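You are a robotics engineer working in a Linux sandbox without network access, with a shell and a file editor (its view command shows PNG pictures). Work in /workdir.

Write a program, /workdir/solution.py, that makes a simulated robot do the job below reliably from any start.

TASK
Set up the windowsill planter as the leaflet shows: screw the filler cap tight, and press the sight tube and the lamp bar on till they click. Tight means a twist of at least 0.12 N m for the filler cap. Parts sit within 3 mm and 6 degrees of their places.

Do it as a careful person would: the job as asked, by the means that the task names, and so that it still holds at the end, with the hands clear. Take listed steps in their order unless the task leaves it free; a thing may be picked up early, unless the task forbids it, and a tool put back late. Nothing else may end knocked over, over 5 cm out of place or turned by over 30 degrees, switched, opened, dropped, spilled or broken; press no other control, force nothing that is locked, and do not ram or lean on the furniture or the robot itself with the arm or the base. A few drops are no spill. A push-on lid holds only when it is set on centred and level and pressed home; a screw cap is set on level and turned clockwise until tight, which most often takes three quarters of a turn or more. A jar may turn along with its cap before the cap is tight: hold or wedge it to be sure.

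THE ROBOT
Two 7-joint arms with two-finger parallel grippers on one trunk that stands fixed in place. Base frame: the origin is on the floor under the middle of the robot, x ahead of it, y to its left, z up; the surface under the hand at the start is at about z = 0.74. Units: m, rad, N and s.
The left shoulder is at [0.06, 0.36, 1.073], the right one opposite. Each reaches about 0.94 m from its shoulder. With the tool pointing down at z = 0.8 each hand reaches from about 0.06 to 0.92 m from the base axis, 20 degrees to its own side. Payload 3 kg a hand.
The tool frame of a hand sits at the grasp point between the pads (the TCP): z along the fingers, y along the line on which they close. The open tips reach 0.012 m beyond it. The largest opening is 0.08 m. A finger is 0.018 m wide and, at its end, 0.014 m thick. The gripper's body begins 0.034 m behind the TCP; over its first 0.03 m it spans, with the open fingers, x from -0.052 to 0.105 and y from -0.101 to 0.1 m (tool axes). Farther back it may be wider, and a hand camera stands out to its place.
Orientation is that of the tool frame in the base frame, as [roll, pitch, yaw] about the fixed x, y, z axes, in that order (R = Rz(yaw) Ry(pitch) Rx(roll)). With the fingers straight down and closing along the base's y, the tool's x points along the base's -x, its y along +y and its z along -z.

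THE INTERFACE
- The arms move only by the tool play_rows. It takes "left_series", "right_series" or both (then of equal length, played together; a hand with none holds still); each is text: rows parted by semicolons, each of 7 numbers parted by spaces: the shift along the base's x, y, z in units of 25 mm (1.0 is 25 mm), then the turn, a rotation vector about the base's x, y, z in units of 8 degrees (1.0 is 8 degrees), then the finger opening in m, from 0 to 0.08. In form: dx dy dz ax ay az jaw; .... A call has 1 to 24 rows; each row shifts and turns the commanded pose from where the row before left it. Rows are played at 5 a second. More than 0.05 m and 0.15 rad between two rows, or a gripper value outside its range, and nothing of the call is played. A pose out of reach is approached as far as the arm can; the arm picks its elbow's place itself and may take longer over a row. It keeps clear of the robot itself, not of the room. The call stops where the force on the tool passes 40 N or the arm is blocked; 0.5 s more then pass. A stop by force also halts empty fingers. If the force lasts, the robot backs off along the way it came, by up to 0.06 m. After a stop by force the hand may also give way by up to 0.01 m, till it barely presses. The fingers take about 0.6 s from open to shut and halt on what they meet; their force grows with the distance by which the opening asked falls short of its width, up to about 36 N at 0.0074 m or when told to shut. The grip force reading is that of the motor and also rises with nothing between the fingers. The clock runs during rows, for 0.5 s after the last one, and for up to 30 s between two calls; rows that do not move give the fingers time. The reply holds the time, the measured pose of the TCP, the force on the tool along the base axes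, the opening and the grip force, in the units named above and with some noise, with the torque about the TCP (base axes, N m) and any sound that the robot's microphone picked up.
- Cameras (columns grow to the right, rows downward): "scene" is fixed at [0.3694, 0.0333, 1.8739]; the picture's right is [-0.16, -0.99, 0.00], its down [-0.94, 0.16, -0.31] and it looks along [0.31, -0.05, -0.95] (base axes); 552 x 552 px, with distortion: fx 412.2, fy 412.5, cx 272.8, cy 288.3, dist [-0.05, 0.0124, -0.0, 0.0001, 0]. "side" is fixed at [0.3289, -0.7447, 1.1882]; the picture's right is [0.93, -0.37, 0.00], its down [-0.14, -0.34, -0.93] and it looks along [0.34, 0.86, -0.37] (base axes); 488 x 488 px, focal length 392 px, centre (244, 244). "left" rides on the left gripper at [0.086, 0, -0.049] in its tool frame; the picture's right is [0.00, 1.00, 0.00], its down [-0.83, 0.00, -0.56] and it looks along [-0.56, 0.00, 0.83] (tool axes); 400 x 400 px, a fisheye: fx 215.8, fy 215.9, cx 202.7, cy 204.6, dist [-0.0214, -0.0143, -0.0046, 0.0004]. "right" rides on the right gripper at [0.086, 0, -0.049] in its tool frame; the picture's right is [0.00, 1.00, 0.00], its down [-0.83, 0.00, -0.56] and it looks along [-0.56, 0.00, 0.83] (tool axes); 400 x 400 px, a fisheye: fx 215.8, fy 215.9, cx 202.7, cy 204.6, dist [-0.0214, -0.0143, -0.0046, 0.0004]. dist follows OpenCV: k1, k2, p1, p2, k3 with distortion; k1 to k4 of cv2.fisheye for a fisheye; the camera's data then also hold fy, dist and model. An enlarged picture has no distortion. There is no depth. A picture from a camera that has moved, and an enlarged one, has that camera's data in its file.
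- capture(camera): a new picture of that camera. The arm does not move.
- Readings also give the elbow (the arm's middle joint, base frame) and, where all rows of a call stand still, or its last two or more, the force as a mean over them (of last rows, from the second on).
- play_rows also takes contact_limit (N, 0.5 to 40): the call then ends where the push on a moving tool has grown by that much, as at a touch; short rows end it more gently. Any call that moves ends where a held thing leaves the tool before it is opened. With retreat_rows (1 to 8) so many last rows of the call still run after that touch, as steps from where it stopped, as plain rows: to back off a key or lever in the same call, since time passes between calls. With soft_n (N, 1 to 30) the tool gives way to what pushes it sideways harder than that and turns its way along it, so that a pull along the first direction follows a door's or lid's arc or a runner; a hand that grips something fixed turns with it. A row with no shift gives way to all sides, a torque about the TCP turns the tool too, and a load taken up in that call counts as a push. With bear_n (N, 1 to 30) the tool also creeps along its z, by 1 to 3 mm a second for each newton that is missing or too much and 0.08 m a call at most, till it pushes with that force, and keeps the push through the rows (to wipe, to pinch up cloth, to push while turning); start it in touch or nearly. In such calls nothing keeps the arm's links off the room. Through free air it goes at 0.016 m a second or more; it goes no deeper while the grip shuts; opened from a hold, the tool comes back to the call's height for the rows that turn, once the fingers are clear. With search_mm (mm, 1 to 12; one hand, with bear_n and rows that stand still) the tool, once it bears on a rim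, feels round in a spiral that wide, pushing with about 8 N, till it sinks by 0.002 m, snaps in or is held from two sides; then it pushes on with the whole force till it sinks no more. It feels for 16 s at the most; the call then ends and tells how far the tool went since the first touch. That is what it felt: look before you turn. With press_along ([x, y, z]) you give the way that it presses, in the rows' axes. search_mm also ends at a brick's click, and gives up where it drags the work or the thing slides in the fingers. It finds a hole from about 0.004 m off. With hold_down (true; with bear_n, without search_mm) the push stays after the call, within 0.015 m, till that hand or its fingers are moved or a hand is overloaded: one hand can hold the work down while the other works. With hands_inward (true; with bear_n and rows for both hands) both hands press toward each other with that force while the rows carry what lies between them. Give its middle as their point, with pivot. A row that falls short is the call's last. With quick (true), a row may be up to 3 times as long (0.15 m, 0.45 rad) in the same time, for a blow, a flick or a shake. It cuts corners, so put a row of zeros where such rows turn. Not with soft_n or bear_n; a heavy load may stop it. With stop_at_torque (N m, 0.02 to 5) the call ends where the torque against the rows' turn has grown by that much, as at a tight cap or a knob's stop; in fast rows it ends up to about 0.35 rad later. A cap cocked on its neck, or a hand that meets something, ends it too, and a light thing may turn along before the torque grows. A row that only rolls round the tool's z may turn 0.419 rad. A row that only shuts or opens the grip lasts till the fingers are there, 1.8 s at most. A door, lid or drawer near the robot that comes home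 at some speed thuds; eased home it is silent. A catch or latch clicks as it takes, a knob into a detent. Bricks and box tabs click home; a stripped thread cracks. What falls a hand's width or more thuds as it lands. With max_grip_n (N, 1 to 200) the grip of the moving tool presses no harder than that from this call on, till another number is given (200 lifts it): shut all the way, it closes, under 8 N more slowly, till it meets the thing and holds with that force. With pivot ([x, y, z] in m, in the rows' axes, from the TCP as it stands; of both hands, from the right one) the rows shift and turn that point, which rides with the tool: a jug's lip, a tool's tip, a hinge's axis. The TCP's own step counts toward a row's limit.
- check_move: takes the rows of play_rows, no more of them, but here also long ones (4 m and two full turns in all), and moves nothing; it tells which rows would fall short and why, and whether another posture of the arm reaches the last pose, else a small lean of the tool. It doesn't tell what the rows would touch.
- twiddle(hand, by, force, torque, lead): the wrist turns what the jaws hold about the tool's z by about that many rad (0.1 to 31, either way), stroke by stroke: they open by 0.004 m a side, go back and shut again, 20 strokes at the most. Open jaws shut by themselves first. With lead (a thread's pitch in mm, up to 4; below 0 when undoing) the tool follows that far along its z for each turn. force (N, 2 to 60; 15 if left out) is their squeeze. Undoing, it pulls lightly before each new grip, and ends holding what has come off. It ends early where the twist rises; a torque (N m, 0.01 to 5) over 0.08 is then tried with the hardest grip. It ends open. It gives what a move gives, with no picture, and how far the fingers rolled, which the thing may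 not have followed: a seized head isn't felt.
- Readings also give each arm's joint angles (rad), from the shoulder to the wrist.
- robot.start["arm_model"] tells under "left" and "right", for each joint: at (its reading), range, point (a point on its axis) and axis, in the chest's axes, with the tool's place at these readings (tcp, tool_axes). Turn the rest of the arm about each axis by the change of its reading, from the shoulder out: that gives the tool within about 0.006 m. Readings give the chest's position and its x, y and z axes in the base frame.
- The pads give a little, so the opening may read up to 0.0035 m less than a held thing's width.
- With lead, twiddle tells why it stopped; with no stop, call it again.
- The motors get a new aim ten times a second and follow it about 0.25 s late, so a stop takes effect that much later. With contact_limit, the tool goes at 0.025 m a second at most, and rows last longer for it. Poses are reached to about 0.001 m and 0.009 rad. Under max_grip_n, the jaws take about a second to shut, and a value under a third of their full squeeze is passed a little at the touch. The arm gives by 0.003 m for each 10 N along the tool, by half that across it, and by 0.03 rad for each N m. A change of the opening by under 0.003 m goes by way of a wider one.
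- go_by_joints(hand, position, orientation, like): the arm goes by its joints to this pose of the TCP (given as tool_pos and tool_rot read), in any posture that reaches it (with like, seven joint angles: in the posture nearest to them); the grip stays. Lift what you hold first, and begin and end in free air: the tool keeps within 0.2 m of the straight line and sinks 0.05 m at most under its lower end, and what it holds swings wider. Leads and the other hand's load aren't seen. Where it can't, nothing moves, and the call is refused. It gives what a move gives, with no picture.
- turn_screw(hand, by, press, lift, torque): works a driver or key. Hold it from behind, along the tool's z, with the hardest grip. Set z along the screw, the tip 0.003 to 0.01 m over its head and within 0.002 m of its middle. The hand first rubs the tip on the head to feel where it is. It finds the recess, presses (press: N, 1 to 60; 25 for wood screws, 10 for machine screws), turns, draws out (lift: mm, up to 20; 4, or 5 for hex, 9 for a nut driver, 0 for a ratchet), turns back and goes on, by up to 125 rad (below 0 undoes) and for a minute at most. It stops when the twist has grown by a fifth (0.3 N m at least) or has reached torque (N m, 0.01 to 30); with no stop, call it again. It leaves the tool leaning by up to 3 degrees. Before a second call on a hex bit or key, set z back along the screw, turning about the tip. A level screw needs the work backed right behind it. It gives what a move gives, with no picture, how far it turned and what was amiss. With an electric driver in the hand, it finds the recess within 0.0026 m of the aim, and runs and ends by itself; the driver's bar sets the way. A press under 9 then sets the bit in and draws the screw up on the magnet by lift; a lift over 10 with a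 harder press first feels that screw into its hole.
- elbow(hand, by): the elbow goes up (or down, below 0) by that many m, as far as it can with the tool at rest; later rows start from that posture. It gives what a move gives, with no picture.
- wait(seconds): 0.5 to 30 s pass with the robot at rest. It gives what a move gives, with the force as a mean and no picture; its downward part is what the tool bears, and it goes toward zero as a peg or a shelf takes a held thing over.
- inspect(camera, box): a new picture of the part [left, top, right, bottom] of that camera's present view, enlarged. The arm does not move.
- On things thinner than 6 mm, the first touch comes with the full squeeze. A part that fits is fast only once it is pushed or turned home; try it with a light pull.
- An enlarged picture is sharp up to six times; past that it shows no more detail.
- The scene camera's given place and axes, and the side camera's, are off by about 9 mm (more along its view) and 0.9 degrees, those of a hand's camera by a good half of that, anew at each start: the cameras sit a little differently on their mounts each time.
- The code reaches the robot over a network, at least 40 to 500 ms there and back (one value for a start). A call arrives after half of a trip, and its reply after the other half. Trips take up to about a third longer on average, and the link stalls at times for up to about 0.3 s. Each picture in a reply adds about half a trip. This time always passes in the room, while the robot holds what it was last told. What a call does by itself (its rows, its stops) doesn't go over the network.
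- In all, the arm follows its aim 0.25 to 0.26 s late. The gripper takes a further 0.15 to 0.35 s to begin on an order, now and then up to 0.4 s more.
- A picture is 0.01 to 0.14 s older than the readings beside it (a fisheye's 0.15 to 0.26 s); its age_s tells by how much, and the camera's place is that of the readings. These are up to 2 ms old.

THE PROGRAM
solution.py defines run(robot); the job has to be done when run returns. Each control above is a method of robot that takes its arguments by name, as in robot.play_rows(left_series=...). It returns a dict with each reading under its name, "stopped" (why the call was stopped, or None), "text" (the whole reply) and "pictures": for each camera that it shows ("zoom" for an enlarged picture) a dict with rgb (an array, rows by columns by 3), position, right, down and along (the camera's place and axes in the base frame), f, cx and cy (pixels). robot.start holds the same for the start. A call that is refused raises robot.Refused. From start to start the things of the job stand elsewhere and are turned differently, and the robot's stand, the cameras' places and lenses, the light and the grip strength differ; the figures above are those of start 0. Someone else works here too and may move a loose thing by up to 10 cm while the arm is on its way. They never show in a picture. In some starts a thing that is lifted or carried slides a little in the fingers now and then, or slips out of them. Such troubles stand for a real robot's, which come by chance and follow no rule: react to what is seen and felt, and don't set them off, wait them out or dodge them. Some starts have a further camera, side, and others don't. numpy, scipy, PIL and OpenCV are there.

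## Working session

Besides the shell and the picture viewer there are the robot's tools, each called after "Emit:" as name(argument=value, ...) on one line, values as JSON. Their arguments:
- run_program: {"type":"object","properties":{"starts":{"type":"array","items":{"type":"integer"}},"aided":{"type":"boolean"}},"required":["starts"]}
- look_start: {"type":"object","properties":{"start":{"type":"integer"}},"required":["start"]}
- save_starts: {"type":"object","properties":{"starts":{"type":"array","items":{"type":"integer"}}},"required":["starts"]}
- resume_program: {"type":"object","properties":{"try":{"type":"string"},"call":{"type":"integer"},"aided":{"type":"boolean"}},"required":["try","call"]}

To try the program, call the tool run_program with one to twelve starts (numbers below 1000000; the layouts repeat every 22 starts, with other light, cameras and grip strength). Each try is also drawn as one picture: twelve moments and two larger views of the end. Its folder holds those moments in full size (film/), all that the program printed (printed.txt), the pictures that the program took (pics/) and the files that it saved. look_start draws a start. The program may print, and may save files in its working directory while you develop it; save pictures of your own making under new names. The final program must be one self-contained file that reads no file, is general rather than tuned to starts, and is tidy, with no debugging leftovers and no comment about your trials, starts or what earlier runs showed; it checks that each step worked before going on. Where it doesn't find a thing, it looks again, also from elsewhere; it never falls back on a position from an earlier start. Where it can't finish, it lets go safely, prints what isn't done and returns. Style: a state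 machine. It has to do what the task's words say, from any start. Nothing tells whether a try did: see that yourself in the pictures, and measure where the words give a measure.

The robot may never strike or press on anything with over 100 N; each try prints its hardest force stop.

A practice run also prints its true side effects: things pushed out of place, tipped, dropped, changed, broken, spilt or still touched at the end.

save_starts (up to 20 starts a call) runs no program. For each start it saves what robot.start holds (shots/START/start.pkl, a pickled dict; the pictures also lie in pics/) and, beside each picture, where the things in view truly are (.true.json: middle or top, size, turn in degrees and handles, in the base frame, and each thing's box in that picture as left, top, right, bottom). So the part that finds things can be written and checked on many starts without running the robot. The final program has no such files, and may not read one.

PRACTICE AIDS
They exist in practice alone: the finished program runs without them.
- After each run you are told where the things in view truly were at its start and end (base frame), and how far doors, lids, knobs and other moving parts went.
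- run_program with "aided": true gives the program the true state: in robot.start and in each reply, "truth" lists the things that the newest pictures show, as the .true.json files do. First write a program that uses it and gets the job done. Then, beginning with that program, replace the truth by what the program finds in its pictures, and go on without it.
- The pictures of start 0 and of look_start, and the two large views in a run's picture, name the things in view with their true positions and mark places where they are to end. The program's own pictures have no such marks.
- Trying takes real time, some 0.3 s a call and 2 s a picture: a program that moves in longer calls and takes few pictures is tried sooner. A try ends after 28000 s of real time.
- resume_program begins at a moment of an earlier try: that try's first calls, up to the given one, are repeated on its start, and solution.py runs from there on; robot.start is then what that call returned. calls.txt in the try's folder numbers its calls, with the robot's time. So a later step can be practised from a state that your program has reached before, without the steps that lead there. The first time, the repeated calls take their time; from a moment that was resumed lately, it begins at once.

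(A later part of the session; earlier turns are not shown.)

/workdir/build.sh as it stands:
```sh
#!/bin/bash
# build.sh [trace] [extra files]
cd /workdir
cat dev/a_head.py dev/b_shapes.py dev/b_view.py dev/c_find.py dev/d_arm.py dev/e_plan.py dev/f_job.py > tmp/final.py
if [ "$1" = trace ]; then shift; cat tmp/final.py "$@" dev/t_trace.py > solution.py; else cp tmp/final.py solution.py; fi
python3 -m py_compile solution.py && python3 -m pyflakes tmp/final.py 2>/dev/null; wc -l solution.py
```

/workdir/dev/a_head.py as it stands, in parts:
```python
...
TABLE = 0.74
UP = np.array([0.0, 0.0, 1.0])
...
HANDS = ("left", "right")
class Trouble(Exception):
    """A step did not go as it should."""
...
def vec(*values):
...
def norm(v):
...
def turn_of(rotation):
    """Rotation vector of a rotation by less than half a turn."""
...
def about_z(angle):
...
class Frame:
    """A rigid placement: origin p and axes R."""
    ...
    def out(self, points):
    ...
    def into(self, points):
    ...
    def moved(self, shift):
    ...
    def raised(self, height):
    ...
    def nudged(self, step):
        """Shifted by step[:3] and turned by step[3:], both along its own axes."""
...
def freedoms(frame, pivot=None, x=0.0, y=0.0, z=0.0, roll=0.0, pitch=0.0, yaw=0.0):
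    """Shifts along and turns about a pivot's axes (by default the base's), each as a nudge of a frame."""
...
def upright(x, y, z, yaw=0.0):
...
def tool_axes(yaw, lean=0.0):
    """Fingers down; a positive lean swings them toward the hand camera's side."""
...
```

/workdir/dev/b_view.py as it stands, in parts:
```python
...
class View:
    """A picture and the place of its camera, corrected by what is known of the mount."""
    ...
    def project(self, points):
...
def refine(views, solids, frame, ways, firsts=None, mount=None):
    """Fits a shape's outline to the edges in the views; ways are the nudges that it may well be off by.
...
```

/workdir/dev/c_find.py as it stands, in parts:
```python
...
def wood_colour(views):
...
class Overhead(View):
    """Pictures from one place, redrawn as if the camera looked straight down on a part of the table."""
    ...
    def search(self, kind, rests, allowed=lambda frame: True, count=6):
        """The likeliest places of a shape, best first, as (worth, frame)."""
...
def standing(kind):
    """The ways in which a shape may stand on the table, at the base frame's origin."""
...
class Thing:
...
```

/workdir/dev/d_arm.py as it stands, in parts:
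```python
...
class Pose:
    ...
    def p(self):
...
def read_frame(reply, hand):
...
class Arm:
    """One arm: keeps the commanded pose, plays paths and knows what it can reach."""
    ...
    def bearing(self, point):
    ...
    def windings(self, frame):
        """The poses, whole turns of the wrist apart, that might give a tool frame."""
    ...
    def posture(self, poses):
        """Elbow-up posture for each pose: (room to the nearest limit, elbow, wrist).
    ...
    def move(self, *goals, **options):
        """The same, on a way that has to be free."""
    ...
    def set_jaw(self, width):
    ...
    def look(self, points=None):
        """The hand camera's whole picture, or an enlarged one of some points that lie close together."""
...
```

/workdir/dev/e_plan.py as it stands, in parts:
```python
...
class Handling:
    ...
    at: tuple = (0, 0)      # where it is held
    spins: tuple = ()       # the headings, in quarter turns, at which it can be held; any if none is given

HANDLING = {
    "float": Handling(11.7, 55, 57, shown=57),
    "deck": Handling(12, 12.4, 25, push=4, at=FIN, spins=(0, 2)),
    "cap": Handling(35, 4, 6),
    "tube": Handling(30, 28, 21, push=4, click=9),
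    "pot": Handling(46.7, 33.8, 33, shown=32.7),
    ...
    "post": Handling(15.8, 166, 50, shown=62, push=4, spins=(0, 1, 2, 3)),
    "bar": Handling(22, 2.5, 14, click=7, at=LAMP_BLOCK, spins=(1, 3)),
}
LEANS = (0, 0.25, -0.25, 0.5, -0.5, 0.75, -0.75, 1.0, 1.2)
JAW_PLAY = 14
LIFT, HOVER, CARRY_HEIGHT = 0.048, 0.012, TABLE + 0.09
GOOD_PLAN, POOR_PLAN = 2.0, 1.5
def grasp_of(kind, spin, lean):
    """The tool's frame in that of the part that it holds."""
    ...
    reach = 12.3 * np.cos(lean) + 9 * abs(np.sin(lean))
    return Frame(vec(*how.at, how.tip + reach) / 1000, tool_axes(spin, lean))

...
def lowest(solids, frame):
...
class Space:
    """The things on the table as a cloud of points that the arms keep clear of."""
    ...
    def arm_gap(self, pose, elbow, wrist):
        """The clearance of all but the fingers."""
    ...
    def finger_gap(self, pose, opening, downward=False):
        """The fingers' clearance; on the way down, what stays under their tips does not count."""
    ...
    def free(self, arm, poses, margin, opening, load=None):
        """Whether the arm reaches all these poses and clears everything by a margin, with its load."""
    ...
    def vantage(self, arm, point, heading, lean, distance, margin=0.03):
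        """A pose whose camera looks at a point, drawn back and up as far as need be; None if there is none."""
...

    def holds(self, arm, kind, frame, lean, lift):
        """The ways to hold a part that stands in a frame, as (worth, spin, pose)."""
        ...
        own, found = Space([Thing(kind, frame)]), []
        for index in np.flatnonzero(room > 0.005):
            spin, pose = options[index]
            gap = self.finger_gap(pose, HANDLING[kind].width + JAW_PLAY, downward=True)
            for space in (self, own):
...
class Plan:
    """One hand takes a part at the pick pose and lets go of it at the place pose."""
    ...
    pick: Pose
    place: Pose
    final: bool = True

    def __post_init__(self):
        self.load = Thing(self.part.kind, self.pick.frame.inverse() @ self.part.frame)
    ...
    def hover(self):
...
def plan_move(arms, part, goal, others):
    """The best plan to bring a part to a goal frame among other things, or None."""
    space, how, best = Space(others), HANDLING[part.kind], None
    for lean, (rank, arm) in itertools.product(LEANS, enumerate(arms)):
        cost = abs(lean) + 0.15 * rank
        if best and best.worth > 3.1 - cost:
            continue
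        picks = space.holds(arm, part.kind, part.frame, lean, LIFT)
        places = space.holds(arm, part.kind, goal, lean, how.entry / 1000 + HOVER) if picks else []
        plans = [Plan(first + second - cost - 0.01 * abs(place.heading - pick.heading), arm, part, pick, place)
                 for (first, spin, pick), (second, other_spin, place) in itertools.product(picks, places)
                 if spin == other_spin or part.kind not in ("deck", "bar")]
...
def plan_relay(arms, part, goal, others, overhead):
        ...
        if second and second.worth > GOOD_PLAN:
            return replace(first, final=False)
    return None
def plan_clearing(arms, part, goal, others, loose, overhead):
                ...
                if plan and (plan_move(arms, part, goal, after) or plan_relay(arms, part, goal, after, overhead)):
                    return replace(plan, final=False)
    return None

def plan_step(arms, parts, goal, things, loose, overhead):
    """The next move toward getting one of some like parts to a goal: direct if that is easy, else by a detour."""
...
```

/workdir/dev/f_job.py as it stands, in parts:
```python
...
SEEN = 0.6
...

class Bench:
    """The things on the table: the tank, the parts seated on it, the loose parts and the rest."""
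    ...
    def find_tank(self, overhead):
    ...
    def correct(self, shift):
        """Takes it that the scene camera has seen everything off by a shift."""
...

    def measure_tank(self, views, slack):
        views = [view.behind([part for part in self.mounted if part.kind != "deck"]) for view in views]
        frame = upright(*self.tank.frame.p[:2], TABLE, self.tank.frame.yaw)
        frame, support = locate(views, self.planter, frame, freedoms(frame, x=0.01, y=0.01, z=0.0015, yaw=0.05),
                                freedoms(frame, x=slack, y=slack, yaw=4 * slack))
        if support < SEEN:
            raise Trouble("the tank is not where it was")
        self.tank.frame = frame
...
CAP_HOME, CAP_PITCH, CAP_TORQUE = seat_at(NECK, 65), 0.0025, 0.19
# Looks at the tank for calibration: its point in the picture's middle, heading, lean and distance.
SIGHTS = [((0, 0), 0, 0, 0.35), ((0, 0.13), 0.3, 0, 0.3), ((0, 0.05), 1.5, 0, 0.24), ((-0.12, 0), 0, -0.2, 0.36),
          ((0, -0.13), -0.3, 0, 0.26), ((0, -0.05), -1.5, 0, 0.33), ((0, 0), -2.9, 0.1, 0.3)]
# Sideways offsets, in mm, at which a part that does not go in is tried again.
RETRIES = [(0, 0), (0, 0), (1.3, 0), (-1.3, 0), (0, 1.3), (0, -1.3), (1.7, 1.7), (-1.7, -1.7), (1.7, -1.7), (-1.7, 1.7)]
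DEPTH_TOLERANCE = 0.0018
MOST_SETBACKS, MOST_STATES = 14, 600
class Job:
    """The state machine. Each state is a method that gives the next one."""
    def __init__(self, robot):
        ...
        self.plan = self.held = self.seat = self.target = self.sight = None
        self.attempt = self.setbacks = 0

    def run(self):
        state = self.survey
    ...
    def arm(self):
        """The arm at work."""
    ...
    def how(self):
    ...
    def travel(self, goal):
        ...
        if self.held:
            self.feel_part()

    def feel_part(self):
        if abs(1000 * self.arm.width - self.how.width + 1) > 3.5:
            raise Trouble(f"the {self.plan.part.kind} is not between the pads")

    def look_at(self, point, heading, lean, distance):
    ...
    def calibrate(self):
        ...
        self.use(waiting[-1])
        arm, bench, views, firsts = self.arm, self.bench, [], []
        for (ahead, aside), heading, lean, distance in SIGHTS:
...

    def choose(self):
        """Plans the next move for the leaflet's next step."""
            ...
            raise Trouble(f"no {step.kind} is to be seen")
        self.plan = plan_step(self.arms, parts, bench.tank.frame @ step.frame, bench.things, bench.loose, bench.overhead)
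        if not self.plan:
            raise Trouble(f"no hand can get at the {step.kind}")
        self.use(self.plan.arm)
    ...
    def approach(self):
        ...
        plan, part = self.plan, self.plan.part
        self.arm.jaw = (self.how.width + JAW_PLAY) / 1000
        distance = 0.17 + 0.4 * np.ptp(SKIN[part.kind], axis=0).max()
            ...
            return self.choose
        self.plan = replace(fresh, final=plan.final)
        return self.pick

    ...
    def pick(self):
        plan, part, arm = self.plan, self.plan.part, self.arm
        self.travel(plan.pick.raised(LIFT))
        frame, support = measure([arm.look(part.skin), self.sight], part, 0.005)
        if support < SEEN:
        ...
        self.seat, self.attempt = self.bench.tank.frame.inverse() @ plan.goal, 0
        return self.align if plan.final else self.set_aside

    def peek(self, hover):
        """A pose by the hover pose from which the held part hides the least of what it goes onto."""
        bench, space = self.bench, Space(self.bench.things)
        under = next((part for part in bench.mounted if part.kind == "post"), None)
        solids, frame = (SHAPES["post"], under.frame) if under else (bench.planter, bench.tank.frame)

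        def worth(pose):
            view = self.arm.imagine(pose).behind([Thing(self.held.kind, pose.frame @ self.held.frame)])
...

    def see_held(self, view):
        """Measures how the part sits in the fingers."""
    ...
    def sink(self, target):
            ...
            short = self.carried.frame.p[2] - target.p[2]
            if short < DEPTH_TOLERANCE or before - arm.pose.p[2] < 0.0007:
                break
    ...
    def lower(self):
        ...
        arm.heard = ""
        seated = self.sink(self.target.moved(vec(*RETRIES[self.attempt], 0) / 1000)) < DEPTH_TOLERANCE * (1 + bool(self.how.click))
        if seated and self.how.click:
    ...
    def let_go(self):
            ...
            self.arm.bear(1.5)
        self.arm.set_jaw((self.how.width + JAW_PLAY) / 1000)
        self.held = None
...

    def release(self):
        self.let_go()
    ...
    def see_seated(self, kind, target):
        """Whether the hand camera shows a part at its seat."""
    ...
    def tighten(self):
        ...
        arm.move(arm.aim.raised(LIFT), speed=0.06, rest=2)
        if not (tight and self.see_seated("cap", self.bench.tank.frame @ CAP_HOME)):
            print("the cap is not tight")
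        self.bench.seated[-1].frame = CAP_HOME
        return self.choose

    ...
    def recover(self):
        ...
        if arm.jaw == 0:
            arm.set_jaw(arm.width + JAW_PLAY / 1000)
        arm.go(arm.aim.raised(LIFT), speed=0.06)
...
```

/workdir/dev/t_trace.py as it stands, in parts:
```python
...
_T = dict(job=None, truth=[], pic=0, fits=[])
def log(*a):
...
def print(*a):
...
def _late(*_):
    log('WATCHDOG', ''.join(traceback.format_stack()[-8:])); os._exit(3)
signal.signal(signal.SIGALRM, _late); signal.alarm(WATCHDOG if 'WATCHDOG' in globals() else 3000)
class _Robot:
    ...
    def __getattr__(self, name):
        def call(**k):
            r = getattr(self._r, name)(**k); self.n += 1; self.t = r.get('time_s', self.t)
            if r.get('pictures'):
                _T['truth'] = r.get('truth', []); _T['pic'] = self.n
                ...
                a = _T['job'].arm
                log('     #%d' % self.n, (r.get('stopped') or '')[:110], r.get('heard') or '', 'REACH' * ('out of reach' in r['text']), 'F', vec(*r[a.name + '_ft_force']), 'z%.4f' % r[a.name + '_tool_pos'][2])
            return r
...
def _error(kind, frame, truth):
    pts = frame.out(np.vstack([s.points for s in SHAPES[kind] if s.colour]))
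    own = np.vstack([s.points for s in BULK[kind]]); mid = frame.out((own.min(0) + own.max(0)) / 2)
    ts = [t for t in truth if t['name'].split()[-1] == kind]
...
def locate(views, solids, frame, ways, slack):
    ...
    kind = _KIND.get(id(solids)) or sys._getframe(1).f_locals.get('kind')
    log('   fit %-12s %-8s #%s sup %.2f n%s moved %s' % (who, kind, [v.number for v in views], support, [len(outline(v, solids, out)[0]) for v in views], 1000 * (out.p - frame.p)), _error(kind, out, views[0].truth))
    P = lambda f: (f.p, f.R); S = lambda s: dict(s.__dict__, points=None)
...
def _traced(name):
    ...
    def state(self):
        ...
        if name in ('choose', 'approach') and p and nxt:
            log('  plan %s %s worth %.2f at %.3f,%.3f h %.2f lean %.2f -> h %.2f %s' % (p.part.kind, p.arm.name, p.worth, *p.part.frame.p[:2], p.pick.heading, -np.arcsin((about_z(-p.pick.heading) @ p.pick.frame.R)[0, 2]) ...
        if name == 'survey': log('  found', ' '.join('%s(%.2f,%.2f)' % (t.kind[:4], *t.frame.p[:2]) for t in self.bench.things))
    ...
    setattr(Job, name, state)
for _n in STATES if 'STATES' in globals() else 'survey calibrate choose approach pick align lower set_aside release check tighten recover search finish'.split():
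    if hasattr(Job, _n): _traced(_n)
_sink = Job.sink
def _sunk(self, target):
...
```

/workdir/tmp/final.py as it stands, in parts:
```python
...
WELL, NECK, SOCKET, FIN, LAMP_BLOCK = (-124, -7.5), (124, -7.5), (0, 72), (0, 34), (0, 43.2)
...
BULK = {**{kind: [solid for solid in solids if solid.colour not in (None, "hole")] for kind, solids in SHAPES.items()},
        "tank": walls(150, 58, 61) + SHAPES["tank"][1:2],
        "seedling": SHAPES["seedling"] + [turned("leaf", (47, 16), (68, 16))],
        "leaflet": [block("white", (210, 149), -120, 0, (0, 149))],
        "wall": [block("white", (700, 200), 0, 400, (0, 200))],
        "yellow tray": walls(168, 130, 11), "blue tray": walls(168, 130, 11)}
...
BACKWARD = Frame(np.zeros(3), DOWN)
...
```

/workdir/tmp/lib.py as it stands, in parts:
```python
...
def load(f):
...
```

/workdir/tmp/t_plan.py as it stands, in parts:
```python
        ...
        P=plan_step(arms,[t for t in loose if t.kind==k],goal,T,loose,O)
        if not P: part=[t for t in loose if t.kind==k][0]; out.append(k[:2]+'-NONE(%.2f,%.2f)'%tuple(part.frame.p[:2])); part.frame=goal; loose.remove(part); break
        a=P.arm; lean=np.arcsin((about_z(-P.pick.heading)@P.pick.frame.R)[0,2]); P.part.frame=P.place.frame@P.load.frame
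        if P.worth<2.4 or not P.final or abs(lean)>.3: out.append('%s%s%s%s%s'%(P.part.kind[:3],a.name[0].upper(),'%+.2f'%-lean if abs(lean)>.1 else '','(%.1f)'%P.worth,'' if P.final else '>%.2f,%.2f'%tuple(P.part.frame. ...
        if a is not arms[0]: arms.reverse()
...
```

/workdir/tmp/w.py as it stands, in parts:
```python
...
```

View /workdir/tmp/m1.png

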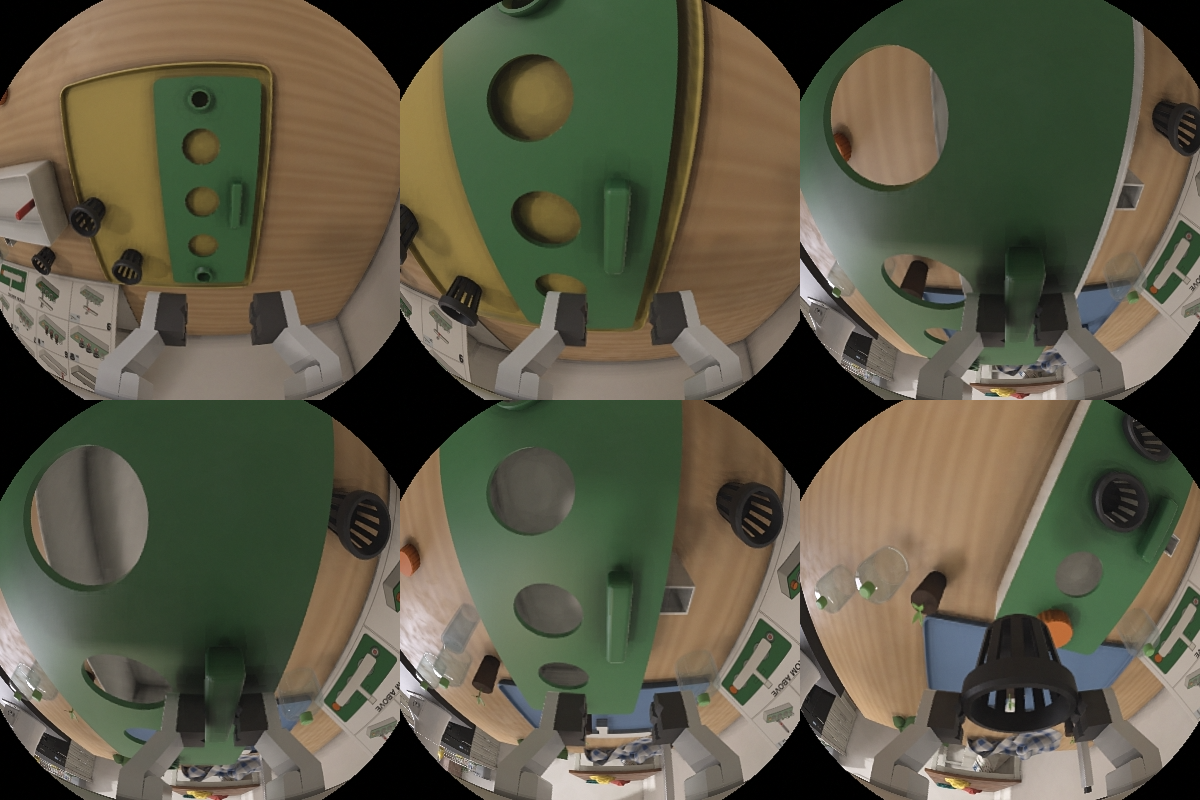

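```bash
cd /workdir; cat > tmp/ed.py <<'E'
def sub(path, old, new):
    path='/workdir/dev/'+path
    s=open(path).read(); assert s.count(old)==1,(path,old[:60],s.count(old)); open(path,'w').write(s.replace(old,new))
def swap(path, start, end, new):
    """replace from start marker up to (not including) end marker"""
    path='/workdir/dev/'+path
    s=open(path).read(); assert s.count(start)==1,(path,start,s.count(start)); i=s.index(start); j=s.index(end,i+len(start)) if end else len(s)
    open(path,'w').write(s[:i]+new+s[j:])
E
python3 - <<'E'
import sys; sys.path.insert(0,'/workdir/tmp')
from ed import *
swap('f_job.py','        arm, bench, views, firsts = self.arm, self.bench, [], []','    def choose(self):','''        arm, bench, views = self.arm, self.bench, []
        before = bench.tank.frame.p
        for (ahead, aside), heading, lean, distance in SIGHTS:
            point = bench.tank.frame.p + (ahead, arm.side * aside, 0.03)
            pose = Space(bench.things).vantage(arm, point, arm.bearing(point) + arm.side * heading, lean, distance)
            if pose:
                self.travel(pose)
                views.append(arm.look())
                if len(views) == 1:
                    bench.find_tank(Overhead(views, wood_colour(views), before - 0.27, before + 0.27))
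        arm.mount, bench.tank.frame = fit_mount(views, bench.planter, bench.tank.frame)
        arm.wood = wood_colour(views)
        if len(waiting) == 2:
            bench.correct(bench.tank.frame.p - before)
        return self.calibrate

''')
sub('f_job.py','''class Bench:''','''def fit_mount(views, solids, frame):
    """Finds how a hand camera sits on its mount from its views of the tank. Gives that and the tank's frame."""
    mount = np.zeros(6)
    for slack in (0.03, 0.006, 0.003):
        fits = [(view, *locate([view], solids, frame, freedoms(frame, None, 0.01, 0.01, 0.01, 0.02, 0.02, 0.05),
                               freedoms(frame, x=slack, y=slack, z=slack / 2, yaw=2 * slack))) for view in views]
        fits = [(view, first) for view, first, support in fits if support > SEEN + 0.1]
        if len(fits) < 4:
            raise Trouble("the pictures of the tank do not agree")
        clear, firsts = zip(*fits)
        frame, _ = refine(clear, solids, frame, freedoms(frame, x=0.02, y=0.02, yaw=0.05), firsts, mount)
        for view in views:
            view.camera = view.given.nudged(mount)
    return mount, frame


class Bench:''')
swap('f_job.py','SIGHTS = [','# Sideways','''SIGHTS = [((0, 0), 0, 0, 0.35), ((0, 0.13), 0.3, 0, 0.3), ((0, 0.05), 1.5, 0, 0.2), ((-0.12, 0), 0, -0.2, 0.36),
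          ((0, -0.1), -0.3, 0, 0.22), ((0, -0.05), -1.5, 0, 0.33), ((0, 0), -2.9, 0.1, 0.27)]
''')
swap('f_job.py','    def peek(self, hover):','    def see_held','''    def peek(self, hover):
        """A pose near the hover pose from which the camera sees past the held part."""
        space = Space(self.bench.things)
        poses = [hover.moved(self.bench.tank.frame.R @ offset / 1000) for offset in self.how.peeks]
        return next((pose for pose in poses if space.free(self.arm, [pose], 0.012, self.how.width, self.held)), hover)

''')
sub('e_plan.py','''    spins: tuple = ()  ''','''    peeks: tuple = ((0, 0, 40),)    # the shifts in the tank's frame, best first, that show the camera its seat
    spins: tuple = ()  ''')
sub('e_plan.py','push=4, at=FIN, spins=(0, 2)),','push=4, at=FIN, spins=(0, 2),\n                     peeks=((0, -170, 90), (0, -140, 60), (0, -200, 150), (0, -80, 20))),')
sub('e_plan.py','at=LAMP_BLOCK, spins=(1, 3)),','at=LAMP_BLOCK, spins=(1, 3), peeks=((50, 0, 10), (-50, 0, 10))),')
sub('f_job.py','DEPTH_TOLERANCE = 0.0018','DEPTH_TOLERANCE = 0.0035')
sub('f_job.py','if short < DEPTH_TOLERANCE or','if short < DEPTH_TOLERANCE / 2 or')
sub('f_job.py','< DEPTH_TOLERANCE * (1 + bool(self.how.click))','< DEPTH_TOLERANCE')
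sub('f_job.py','''        if support < SEEN:
            raise Trouble("the tank is not where it was")''','''        if support < SEEN - 0.15:
            raise Trouble("the tank is not where it was")''')
sub('f_job.py','''    def measure_tank(self, views, slack):
''','''    def measure_tank(self, views, slack, pivot=None, swivel=0.0):
        """Fits the planter near where it was; it may also have swivelled by so much about a pivot."""
''')
sub('f_job.py','freedoms(frame, x=slack, y=slack, yaw=4 * slack))','freedoms(frame, pivot, x=slack, y=slack, yaw=4 * slack + swivel))')
sub('f_job.py','''        if not (tight and self.see_seated("cap", self.bench.tank.frame @ CAP_HOME)):
            print("the cap is not tight")
        self.bench.seated[-1].frame = CAP_HOME
''','''        neck = self.bench.tank.frame @ CAP_HOME
        self.bench.seated[-1].frame = CAP_HOME
        if not (tight and self.see_seated("cap", neck)):
            print("the cap is not tight")
        middle = self.bench.tank.frame.p + 0.06 * UP
        self.bench.measure_tank([self.look_at(middle, arm.bearing(middle), 0, 0.26)], 0.008, neck, 0.3)
''')
sub('t_trace.py','''            r = getattr(self._r, name)(**k); self.n += 1; self.t = r.get('time_s', self.t)
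''','''            w = time.time(); r = getattr(self._r, name)(**k); self.n += 1; self.t = r.get('time_s', self.t)
            h = 'right' if 'right_series' in k else 'left' if 'left_series' in k else _T['job'].arm.name
            a = [a for a in _T['job'].arms if a.name == h][0]; f = read_frame(r, h)
            with open('calls.log', 'a') as out:
                builtins.print(self.n, '%.1f real %.1f' % (self.t, time.time() - w), '<'.join(sys._getframe(i).f_code.co_name for i in range(2, 6)), h[0], 'rows', k.get(h + '_series', '').count(';') + 1, np.round(1000 * f.p, 1), 'h %.2f' % f.yaw, 'F', vec(*r[h + '_ft_force']), 'M', r[h + '_moment'], 'w %.1f' % (1000 * r[h + '_grip_width']), r.get('stopped') or '', r.get('heard') or '', file=out)
''')
sub('t_trace.py',"''.join(traceback.format_stack()[-8:])); os._exit(3)","[f.name for f in traceback.extract_stack()][-14:]); pickle.dump(_T['fits'], open('fits.pkl', 'wb')); os._exit(3)")
sub('t_trace.py',"own = np.vstack([s.points for s in BULK[kind]]); mid","own = np.vstack([s.points for s in BULK[kind]] + [[(0, 0, 0)]]); mid")
sub('t_trace.py',"(r.get('stopped') or '')[:110]","(r.get('stopped') or '').split('): ')[-1][:70]")
sub('t_trace.py',"    log('   fit %-12s","    if who != '<listcomp>' and who != 'fit_mount': log('   fit %-12s")
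sub('t_trace.py',"_sink = Job.sink","""_settle = Arm.settle
def _settled(self, goal, point=np.zeros(3)):
    n = self.robot.n; _settle(self, goal, point)
    with open('calls.log', 'a') as out: builtins.print('   settled in', self.robot.n - n, 'goal', np.round(1000 * goal.p, 1), 'err', 1000 * (self.pose.frame.out(point) - goal.frame.out(point)), 'rot', 1000 * turn_of(self.pose.frame.R @ goal.frame.R.T), file=out)
Arm.settle = _settled
_sink = Job.sink""")
E
export OMP_NUM_THREADS=1; cat > tmp/t_why.py <<'E'
exec(open('/workdir/tmp/lib.py').read())
class Rb: pass
for s,k,near in ((11,'cap',(.91,.33)),(14,'cap',(.86,.18)),(17,'cap',(.83,.07)),(0,'dome',(.944,-.18))):
    rb=Rb(); rb.start=pickle.load(open(f'shots/{s}/start.pkl','rb')); arms=[Arm(rb,h) for h in HANDS]
    T=[Thing(kind_of(t),true_frame(t)) for t in tab.truth(s)]; g=lambda k:[t for t in T if t.kind==k]; tank=g('tank')[0]; b=g('bar')[0].frame.p
    T+=[Thing('leaflet',standing('leaflet')[1].moved(vec(b[0]+.18,b[1]+.385,0))),Thing('wall',upright(b[0]+.37,0,TABLE,-np.pi/2)),Thing('blue tray',upright(b[0]-.005,b[1]+.075,TABLE)),Thing('yellow tray',upright(b[0]+.005,b[1]+.74,TABLE))]
    part=min(g(k),key=lambda t:norm(t.frame.p[:2]-near)); print(s,k,part.frame.p*1000,'leaflet foot x %.3f y %.3f'%(b[0]+.18,b[1]+.385),'tank',tank.frame.p*1000)
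    for a in arms:
      for lean in (0,.15,.25,.35,.5,.6,.75,.9,1.0,1.2,-.25,-.5,-.75,-1):
        best=None
        for spin in np.radians(np.arange(0,360,10)):
            for pose in a.windings(part.frame@grasp_of(k,spin,lean)):
                room,el,wr=a.posture([pose,pose.raised(LIFT)])
                if room.min()<-.01: continue
                back=pose.frame@BACKWARD
                gaps={t.kind:min(Space([t]).arm_gap(pose,el[0],wr[0]),Space([t]).finger_gap(pose,HANDLING[k].width+14,True) if t is not part else 1) for t in T if np.linalg.norm(t.skin-pose.p,axis=1).min()<.25}
                tb=lowest(HAND_BODY+[HAND_CAMERA],back)-TABLE-.008
                w=min(gaps,key=gaps.get); sc=min(gaps[w],room.min())
                if not best or sc>best[0]: best=(sc,'h %.2f room %.0f gap %.0f %s table %.0f'%(pose.heading,1000*room.min(),1000*gaps[w],w,1000*tb))
        if best: print('  ',a.name,lean,best[1])
E
timeout 500 python3 tmp/t_why.py
```

```text
11 cap [905. 331. 740.] leaflet foot x 0.892 y 0.089 tank [694.4  85.  740. ]
   left 0.25 h -3.12 room -2 gap 0 leaflet table 37
   left 0.35 h -3.12 room 12 gap 0 leaflet table 32
   left 0.5 h -3.12 room 28 gap 0 leaflet table 23
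   left 0.6 h -3.12 room 30 gap 0 leaflet table 17
   left 0.75 h -2.78 room 21 gap 2 leaflet table 6
   left 0.9 h -3.12 room 1 gap -4 tank table -4
   left 1.0 h 2.11 room 3 gap -11 tank table -11
   left -0.25 h 0.02 room -2 gap 0 leaflet table 24
   left -0.5 h -0.86 room 4 gap -3 tank table -3
   left -0.75 h -1.03 room 2 gap -30 tank table -30
   left -1 h -1.03 room 3 gap -56 tank table -56
14 cap [863. 179. 740.] leaflet foot x 0.942 y 0.039 tank [744.4  35.  740. ]
   left 0.15 h -3.21 room 3 gap 1 tank table 40
   left 0.25 h -3.56 room 10 gap 0 tank table 37
   left 0.35 h 1.85 room 3 gap 0 tank table 32
   left 0.5 h 1.85 room 9 gap 0 tank table 23
   left 0.6 h 1.85 room 12 gap 0 tank table 17
   left 0.75 h 1.85 room 14 gap 0 tank table 6
   left 0.9 h 1.85 room 14 gap -4 tank table -4
   left 1.0 h 1.68 room -7 gap -11 tank table -11
   left 1.2 h -2.16 room -8 gap -42 tank table -24
   left -0.25 h -1.12 room 3 gap 0 tank table 24
   left -0.5 h -1.29 room 9 gap -3 tank table -3
   left -0.75 h -1.47 room -3 gap -30 tank table -30
   left -1 h -1.47 room -7 gap -56 tank table -56
17 cap [835.  75. 740.] leaflet foot x 0.892 y 0.039 tank [701.42  49.34 740.  ]
   left 0.15 h -3.63 room 1 gap 0 tank table 40
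   left 0.25 h -3.63 room 16 gap 0 tank table 37
   left 0.35 h 1.78 room 3 gap 0 tank table 32
   left 0.5 h 1.78 room 11 gap 0 tank table 23
   left 0.6 h 1.61 room 0 gap 0 tank table 17
   left 0.75 h 1.61 room 1 gap 0 tank table 6
   left 0.9 h 1.78 room 12 gap -4 tank table -4
   left 1.0 h 1.78 room 0 gap -11 tank table -11
   left 1.2 h 1.61 room -8 gap -24 tank table -24
   left -0.25 h 0.03 room 14 gap 0 tank table 24
   left -0.5 h 0.03 room 30 gap -3 tank table -3
   left -0.75 h 0.21 room 10 gap -30 tank table -30
   left -1 h 0.73 room -4 gap -56 tank table -56
   right 0.6 h 3.70 room -6 gap 0 tank table 17
   right 0.75 h 3.35 room -2 gap 0 tank table 6
   right 0.9 h 3.18 room -3 gap -4 tank table -4
   right 1.0 h 3.00 room -8 gap -11 tank table -11
   right -0.75 h 0.03 room -6 gap -30 tank table -30
   right -1 h 1.08 room -5 gap -56 tank table -56
0 dome [ 944. -181.  740.] leaflet foot x 0.892 y 0.139 tank [712.43 138.88 740.  ]
   right 0.6 h 3.12 room -9 gap -11 post table 67
   right 0.75 h 2.95 room -3 gap 0 post table 57
   right 0.9 h 2.95 room 0 gap 0 post table 46
   right 1.0 h 2.95 room 0 gap 0 post table 39
   right -0.75 h -0.19 room -3 gap 0 post table 20
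   right -1 h -0.37 room -3 gap -6 tank table -6
```

```bash
cd /workdir; export OMP_NUM_THREADS=1; cat > tmp/t_leaf.py <<'E'
exec(open('/workdir/tmp/lib.py').read())
ims=[]
for s in (11,14,17,0):
    f=sorted(glob.glob(f'shots/{s}/pics/*_scene.png'))[0]; v=View(load(f))
    T={kind_of(t):t for t in tab.truth(s)}; c=vec(*T['cap']['centre']) if s else vec(.944,-.181,.77)
    u=v.project(c); x0,y0=int(u[0])-60,int(u[1])-60
    im=cv2.imread(f)[max(y0,0):y0+120,max(x0,0):x0+120]; ims.append(cv2.resize(im,(400,400),interpolation=cv2.INTER_CUBIC))
    O=Overhead([v],wood_colour([v]),(.24,-.62),(1.15,.78)); r=O.search('leaflet',standing('leaflet'),count=2); t=O.search('tank',standing('tank'),count=2)
    tank=true_frame(T['tank']); b=T['bar']['centre']
    print(s,'leaflet',(r[0][1].p-t[0][1].p+tank.p)*1000,round(r[0][0],2),'rule',b[0]+.18,b[1]+.385)
mont(ims,'tmp/m1.png',4)
E
timeout 300 python3 tmp/t_leaf.py
```

```text
11 leaflet [1087.2  -522.47  738.  ] 1.54 rule 0.8919999999999999 0.08900000000000002
14 leaflet [1151.2  -408.78  738.  ] 1.71 rule 0.942 0.039000000000000035
17 leaflet [1102.71  503.39  738.  ] 1.61 rule 0.8919999999999999 0.039000000000000035
0 leaflet [1084.48 -302.32  738.  ] 1.17 rule 0.8919999999999999 0.139
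```

View /workdir/tmp/m1.png

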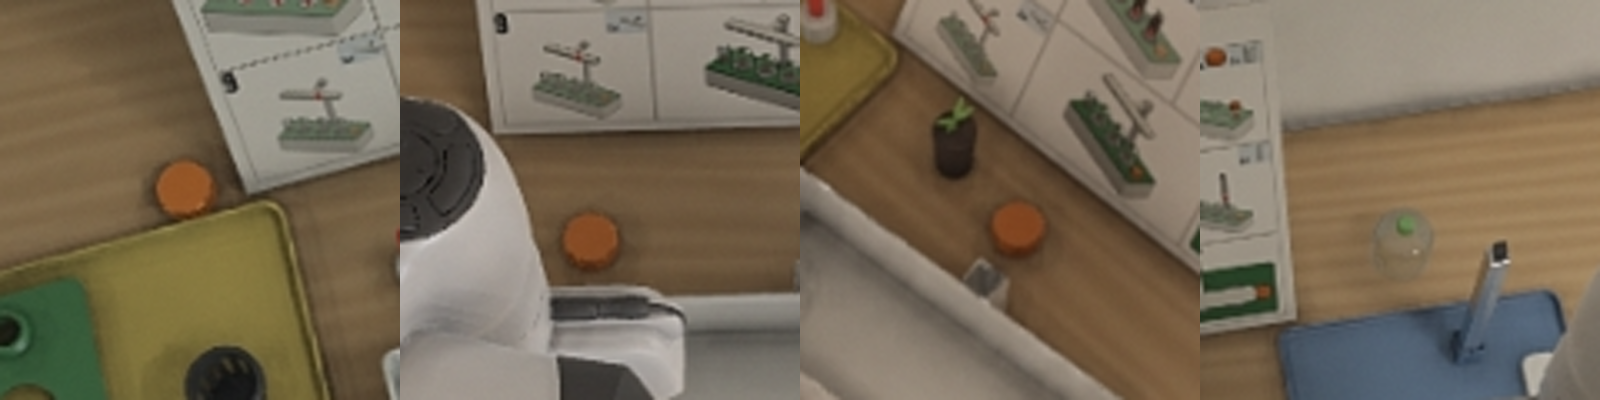

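```bash
cd /workdir; python3 - <<'E'
import sys; sys.path.insert(0,'/workdir/tmp')
from ed import *
sub('e_plan.py','''LEANS = (0, 0.25, -0.25, 0.5, -0.5, 0.75, -0.75, 1.0, 1.2)
JAW_PLAY = 14
''','''LEANS = (0, 0.17, -0.25, 0.33, 0.5, -0.5, 0.7, -0.75, 0.88)
JAW_PLAYS = (14, 7)
''')
sub('e_plan.py','''    return Frame(vec(*how.at, how.tip + reach) / 1000, tool_axes(spin, lean))''','''    short = max(12.3 * abs(np.sin(lean)) - 9 * np.cos(lean) + 2, 0) * np.sign(lean)
    return Frame((vec(*how.at, how.tip + reach) + about_z(spin)[:, 0] * short) / 1000, tool_axes(spin, lean))''')
sub('e_plan.py','def holds(self, arm, kind, frame, lean, lift):','def holds(self, arm, kind, frame, lean, opening, lift):')
sub('e_plan.py','self.finger_gap(pose, HANDLING[kind].width + JAW_PLAY, downward=True)','self.finger_gap(pose, opening, downward=True)')
sub('e_plan.py','np.flatnonzero(room > 0.005)','np.flatnonzero(room > 0.004)')
sub('e_plan.py','''    place: Pose
    final: bool = True
''','''    place: Pose
    opening: float
    purpose: str = "seat"
''')
sub('e_plan.py','''    for lean, (rank, arm) in itertools.product(LEANS, enumerate(arms)):
        cost = abs(lean) + 0.15 * rank
        if best and best.worth > 3.1 - cost:
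            continue
        picks = space.holds(arm, part.kind, part.frame, lean, LIFT)
        places = space.holds(arm, part.kind, goal, lean, how.entry / 1000 + HOVER) if picks else []
        plans = [Plan(first + second - cost - 0.01 * abs(place.heading - pick.heading), arm, part, pick, place)
''','''    for play, lean, (rank, arm) in itertools.product(JAW_PLAYS, LEANS, enumerate(arms)):
        cost, opening = abs(lean) + 0.15 * rank + 0.13 * (JAW_PLAYS[0] - play), how.width + play
        if best and best.worth > 3.1 - cost:
            continue
        picks = space.holds(arm, part.kind, part.frame, lean, opening, LIFT)
        places = space.holds(arm, part.kind, goal, lean, opening, how.entry / 1000 + HOVER) if picks else []
        plans = [Plan(first + second - cost - 0.01 * abs(place.heading - pick.heading), arm, part, pick, place, opening)
''')
sub('e_plan.py','return replace(first, final=False)','return replace(first, purpose="aside")')
sub('e_plan.py','return replace(plan, final=False)','return replace(plan, purpose="aside")')
sub('e_plan.py','def plan_step(','''def plan_drag(arms, part, goal, others, planter):
    """A plan to slide the planter, by its deck, a little way from a part that stands too close to it."""
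    deck = next(thing for thing in planter if thing.kind == "deck")
    rest = [thing for thing in others if thing not in planter]
    for way in (0.018, 0.03):
        shift = -way * np.sign(deck.frame.into(part.frame.p)[1]) * deck.frame.R[:, 1]
        after = [Thing(thing.kind, thing.frame.moved(shift)) for thing in planter]
        if plan_move(arms, part, goal.moved(shift), rest + after):
            plan = plan_move(arms, deck, deck.frame.moved(shift), [thing for thing in others if thing is not deck])
            return plan and replace(plan, purpose="drag")
    return None


def plan_step(''')
sub('f_job.py','''        self.plan = plan_step(self.arms, parts, bench.tank.frame @ step.frame, bench.things, bench.loose, bench.overhead)
        if not self.plan:
''','''        goal, planter = bench.tank.frame @ step.frame, [bench.tank] + bench.mounted
        self.plan = plan_step(self.arms, parts, goal, bench.things, bench.loose, bench.overhead)
        if not self.plan and bench.decked and not self.dragged:
            others = [thing for thing in bench.fixed + bench.loose + planter if thing is not parts[0]]
            self.plan = plan_drag(self.arms, parts[0], goal, others, planter)
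        if not self.plan:
''')
sub('f_job.py','''        self.attempt = self.setbacks = 0
''','''        self.attempt = self.setbacks = 0
        self.dragged = False
''')
sub('f_job.py','self.arm.jaw = (self.how.width + JAW_PLAY) / 1000','self.arm.jaw = (self.how.width + JAW_PLAYS[0]) / 1000')
sub('f_job.py','''        self.plan = replace(fresh, final=plan.final)
''','''        self.plan = replace(fresh, purpose=plan.purpose)
''')
sub('f_job.py','''        self.travel(plan.pick.raised(LIFT))
        frame, support''','''        arm.jaw = plan.opening / 1000
        self.travel(plan.pick.raised(LIFT))
        frame, support''')
sub('f_job.py','''        self.feel_part()
        self.bench.loose.remove(part)
''','''        self.feel_part()
        if plan.purpose == "drag":
            return self.drag
        self.bench.loose.remove(part)
''')
sub('f_job.py','return self.align if plan.final else self.set_aside','return self.align if plan.purpose == "seat" else self.set_aside')
sub('f_job.py','self.arm.set_jaw((self.how.width + JAW_PLAY) / 1000)','self.arm.set_jaw(self.plan.opening / 1000)')
sub('f_job.py','arm.width + JAW_PLAY / 1000','arm.width + JAW_PLAYS[0] / 1000')
sub('f_job.py','''    def release(self):''','''    def drag(self):
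        """Slides the planter by the deck's fin."""
        shift, tank = (self.plan.goal.p - self.plan.part.frame.p) * (1, 1, 0), self.bench.tank
        self.dragged = True
        self.arm.move(self.arm.aim.moved(shift), speed=0.015, contact_limit=10)
        tank.frame = tank.frame.moved(shift)
        self.let_go()
        self.bench.measure_tank([self.arm.look()], 0.01)
        return self.choose

    def release(self):''')
sub('t_trace.py',"'' if p.final else 'ASIDE %.2f,%.2f' % tuple(p.goal.p[:2])","'open %d ' % p.opening + ('' if p.purpose == 'seat' else p.purpose.upper() + ' %.2f,%.2f' % tuple(p.goal.p[:2]))")
sub('t_trace.py',"set_aside release","set_aside drag release")
s=open('tmp/t_plan.py').read()
s=s.replace("        if not P: part=","        if not P and k in('cap','tube'):\n            pl=[t for t in T if t is tank or (t.kind in('float','deck','cap') and t not in loose)]; part=[t for t in loose if t.kind==k][0]; D=plan_drag(arms,part,goal,[t for t in T if t is not part],pl)\n            if D:\n                sh=D.goal.p-D.part.frame.p; out.append('DRAG%s'%(sh*1000)); goal=goal.moved(sh)\n                for t in pl: t.frame=t.frame.moved(sh)\n                continue\n        if not P: part=")
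s=s.replace("P.final","(P.purpose=='seat')").replace("'(%.1f)'%P.worth","'(%.1f%s)'%(P.worth,'n'*(P.opening-HANDLING[P.part.kind].width<10))").replace("vec(b[0]+.18,b[1]+.385,0)","vec(b[0]+.175,b[1]+.38,0)")
open('tmp/t_plan.py','w').write(s)
E
export OMP_NUM_THREADS=1; python3 - <<'E'
exec(open('/workdir/tmp/lib.py').read())
g=grasp_of('dome',0,.88); print(g.p*1000,g.R[:,2])
E
(timeout 550 python3 tmp/t_plan.py 0 14 1 2 3 4 5 6 7 8 9 > tmp/p1.txt 2>&1 &) ; timeout 550 python3 tmp/t_plan.py 11 17 10 12 13 15 16 18 19 20 21; sleep 20; cat tmp/p1.txt
```

```text
[ 5.75  0.   68.97] [-0.77  0.   -0.64]
11 27s potL(3.2)>0.46,0.50 seeL(3.2)>0.46,-0.05 domR-0.25(2.7)>0.36,-0.25 domR(3.2)>0.36,0.10 seeL+0.33(2.5) posR-0.50(2.5) barR+0.50(2.5)
17 18s seeL+0.33(2.8)>0.46,0.30 capL+0.17(1.7) posR(2.8)>0.46,-0.30 domR-0.75(2.4) posR+0.33(2.8) barR+0.33(2.7)
10 5s 
12 5s potL+0.33(2.6)
13 5s capL+0.33(2.3)
15 13s capL+0.17(2.2) posR(3.1)>0.41,-0.35 seeR+0.33(2.7)
16 8s potL+0.70(1.9)>0.41,0.20
18 6s domR-0.50(2.6)
19 7s posR(2.9)>0.41,-0.15 domR-0.50(2.5)
20 11s seeL+0.33(2.6) domL-0.50(2.7) posR+0.17(2.7)>0.46,-0.20 domR-0.75(2.4) barR+0.50(2.1)
21 8s posR(3.1)>0.41,-0.30
0 16s capL+0.33(1.9) seeL+0.33(2.6) posR+0.17(2.7)>0.46,-0.20 domR-0.75(1.9) barR(3.0)>0.46,-0.00
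14 23s DRAG[-18.   0.   0.] capL+0.17(2.4) seeL(2.6)>0.46,0.05 domR+0.70(2.0) posR-0.50(2.7) barR+0.50(2.5)
1 7s posR-0.50(2.7) barR+0.33(2.6)
2 6s capL(2.3)
3 5s potL+0.33(2.8)
4 5s seeR+0.33(2.2)
5 5s 
6 6s potL+0.33(2.7) seeL+0.50(2.2) domR+0.33(2.6) posR-0.50(2.7) barR+0.50(2.5)
7 5s 
8 9s posR(2.9)>0.41,0.05 barR+0.33(2.5)
9 27s posR(2.9)>0.41,-0.30 seeR+0.88(1.7)
```

```bash
cd /workdir; printf 'WATCHDOG = 700\nSTEPS = STEPS[-2:]\n' > tmp/w.py; ./build.sh trace tmp/w.py
```

```text
1675 solution.py
```

Emit:
run_program(starts=[6,10], aided=true)

```text
start 6: the program crashed; ended at 9 s after 4 calls; force stops 0; side effects: none; picture: runs/022_start6/film.png
truly, at the start (base frame, m): planter tank middle [0.707, 0.085, 0.77], turned -90.0 degrees; level float middle [0.72, 0.298, 0.784], turned 173.0 degrees; planter deck middle [0.717, 0.463, 0.756], turned 0.0 degrees; net pot middle [0.526, 0.207, 0.761], turned -146.0 degrees; seedling middle [0.548, 0.029, 0.774], turned -93.0 degrees; seedling dome middle [0.837, -0.06, 0.772], turned -178.0 degrees; net pot middle [0.568, 0.112, 0.761], turned 99.0 degrees; seedling middle [0.484, -0.033, 0.774], turned 1.0 degrees; seedling dome middle [0.572, -0.154, 0.776], turned 57.0 degrees; net pot middle [0.836, 0.097, 0.761], turned 150.0 degrees; seedling middle [0.857, 0.014, 0.774], turned 33.0 degrees; seedling dome middle [0.772, -0.202, 0.776], turned 68.0 degrees; lamp post middle [0.811, -0.298, 0.845], turned -94.0 degrees; sight tube middle [0.821, 0.179, 0.765], turned -76.0 degrees; filler cap middle [0.768, 0.355, 0.752], turned -73.0 degrees; lamp bar middle [0.684, -0.315, 0.753], turned -4.0 degrees
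truly, at the end (base frame, m): planter tank middle [0.707, 0.085, 0.77], turned -90.0 degrees; level float middle [0.72, 0.298, 0.784], turned 173.0 degrees; planter deck middle [0.717, 0.463, 0.756], turned 0.0 degrees; net pot middle [0.526, 0.207, 0.761], turned -146.0 degrees; seedling middle [0.548, 0.029, 0.774], turned -93.0 degrees; seedling dome middle [0.837, -0.06, 0.772], turned -178.0 degrees; net pot middle [0.568, 0.112, 0.761], turned 99.0 degrees; seedling middle [0.484, -0.033, 0.774], turned 1.0 degrees; seedling dome middle [0.572, -0.154, 0.776], turned 57.0 degrees; net pot middle [0.836, 0.097, 0.761], turned 150.0 degrees; seedling middle [0.857, 0.014, 0.774], turned 33.0 degrees; seedling dome middle [0.772, -0.202, 0.776], turned 68.0 degrees; lamp post middle [0.811, -0.298, 0.845], turned -94.0 degrees; sight tube middle [0.821, 0.179, 0.765], turned -76.0 degrees; filler cap middle [0.768, 0.355, 0.752], turned -73.0 degrees; lamp bar middle [0.684, -0.315, 0.753], turned -4.0 degrees
Traceback (most recent call last):
  File "solution.py", line 1671, in run
    try: job.run()
         ~~~~~~~^^
  File "solution.py", line 1239, in run
    state = state()
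  File "solution.py", line 1642, in state
    try: nxt = inner(self)
               ~~~~~^^^^^^
  File "solution.py", line 1303, in survey
    self.bench.survey(self.robot, Counter(step.kind for step in self.steps))
    ~~~~~~~~~~~~~~~~~^^^^^^^^^^^^^^^^^^^^^^^^^^^^^^^^^^^^^^^^^^^^^^^^^^^^^^^
  File "solution.py", line 1151, in survey
    views = [view_of(robot.capture(camera="scene")["pictures"]["scene"])]
                     ~~~~~~~~~~~~~^^^^^^^^^^^^^^^^
  File "solution.py", line 1601, in call
    a = [a for a in _T['job'].arms if a.name == h][0]; f = read_frame(r, h)
                                                           ~~~~~~~~~~^^^^^^
  File "solution.py", line 671, in read_frame
    roll, pitch, yaw = reply[hand + "_tool_rot"]
                       ~~~~~^^^^^^^^^^^^^^^^^^^^
KeyError: 'left_tool_rot'

During handling of the above exception, another exception occurred:

Traceback (most recent call last):
  File "solution.py", line 1674, in run
    T = robot.capture(camera='scene').get('truth', [])
        ~~~~~~~~~~~~~^^^^^^^^^^^^^^^^
  File "solution.py", line 1601, in call
    a = [a for a in _T['job'].arms if a.name == h][0]; f = read_frame(r, h)
                                                           ~~~~~~~~~~^^^^^^
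  File "solution.py", line 671, in read_frame
    roll, pitch, yaw = reply[hand + "_tool_rot"]
                       ~~~~~^^^^^^^^^^^^^^^^^^^^
KeyError: 'left_tool_rot'

start 10: the program crashed; ended at 7 s after 4 calls; force stops 0; side effects: none; picture: runs/022_start10/film.png
truly, at the start (base frame, m): planter tank middle [0.657, 0.035, 0.77], turned -90.0 degrees; level float middle [0.456, 0.217, 0.78], turned 55.0 degrees; planter deck middle [0.667, 0.413, 0.756], turned 0.0 degrees; net pot middle [0.484, 0.14, 0.761], turned -156.0 degrees; seedling middle [0.518, -0.093, 0.774], turned 131.0 degrees; seedling dome middle [0.424, -0.033, 0.772], turned 163.0 degrees; net pot middle [0.779, 0.124, 0.761], turned 76.0 degrees; seedling middle [0.806, -0.234, 0.778], turned -115.0 degrees; seedling dome middle [0.442, -0.256, 0.772], turned 49.0 degrees; net pot middle [0.784, 0.256, 0.765], turned -56.0 degrees; seedling middle [0.768, -0.005, 0.774], turned -134.0 degrees; seedling dome middle [0.788, -0.108, 0.772], turned -165.0 degrees; lamp post middle [0.787, -0.32, 0.845], turned -90.0 degrees; sight tube middle [0.492, 0.064, 0.765], turned 132.0 degrees; filler cap middle [0.548, 0.312, 0.752], turned 51.0 degrees; lamp bar middle [0.662, -0.346, 0.753], turned 0.0 degrees
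truly, at the end (base frame, m): planter tank middle [0.657, 0.035, 0.77], turned -90.0 degrees; level float middle [0.456, 0.217, 0.78], turned 55.0 degrees; planter deck middle [0.667, 0.413, 0.756], turned 0.0 degrees; net pot middle [0.484, 0.14, 0.761], turned -156.0 degrees; seedling middle [0.518, -0.093, 0.774], turned 131.0 degrees; seedling dome middle [0.424, -0.033, 0.772], turned 163.0 degrees; net pot middle [0.779, 0.124, 0.761], turned 76.0 degrees; seedling middle [0.806, -0.234, 0.778], turned -115.0 degrees; seedling dome middle [0.442, -0.256, 0.772], turned 49.0 degrees; net pot middle [0.784, 0.256, 0.765], turned -56.0 degrees; seedling middle [0.768, -0.005, 0.774], turned -134.0 degrees; seedling dome middle [0.788, -0.108, 0.772], turned -165.0 degrees; lamp post middle [0.787, -0.32, 0.845], turned -90.0 degrees; sight tube middle [0.492, 0.064, 0.765], turned 132.0 degrees; filler cap middle [0.548, 0.312, 0.752], turned 51.0 degrees; lamp bar middle [0.662, -0.346, 0.753], turned 0.0 degrees
Traceback (most recent call last):
  File "solution.py", line 1671, in run
    try: job.run()
         ~~~~~~~^^
  File "solution.py", line 1239, in run
    state = state()
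  File "solution.py", line 1642, in state
    try: nxt = inner(self)
               ~~~~~^^^^^^
  File "solution.py", line 1303, in survey
    self.bench.survey(self.robot, Counter(step.kind for step in self.steps))
    ~~~~~~~~~~~~~~~~~^^^^^^^^^^^^^^^^^^^^^^^^^^^^^^^^^^^^^^^^^^^^^^^^^^^^^^^
  File "solution.py", line 1151, in survey
    views = [view_of(robot.capture(camera="scene")["pictures"]["scene"])]
                     ~~~~~~~~~~~~~^^^^^^^^^^^^^^^^
  File "solution.py", line 1601, in call
    a = [a for a in _T['job'].arms if a.name == h][0]; f = read_frame(r, h)
                                                           ~~~~~~~~~~^^^^^^
  File "solution.py", line 671, in read_frame
    roll, pitch, yaw = reply[hand + "_tool_rot"]
                       ~~~~~^^^^^^^^^^^^^^^^^^^^
KeyError: 'left_tool_rot'

During handling of the above exception, another exception occurred:

Traceback (most recent call last):
  File "solution.py", line 1674, in run
    T = robot.capture(camera='scene').get('truth', [])
        ~~~~~~~~~~~~~^^^^^^^^^^^^^^^^
  File "solution.py", line 1601, in call
    a = [a for a in _T['job'].arms if a.name == h][0]; f = read_frame(r, h)
                                                           ~~~~~~~~~~^^^^^^
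  File "solution.py", line 671, in read_frame
    roll, pitch, yaw = reply[hand + "_tool_rot"]
                       ~~~~~^^^^^^^^^^^^^^^^^^^^
KeyError: 'left_tool_rot'
```

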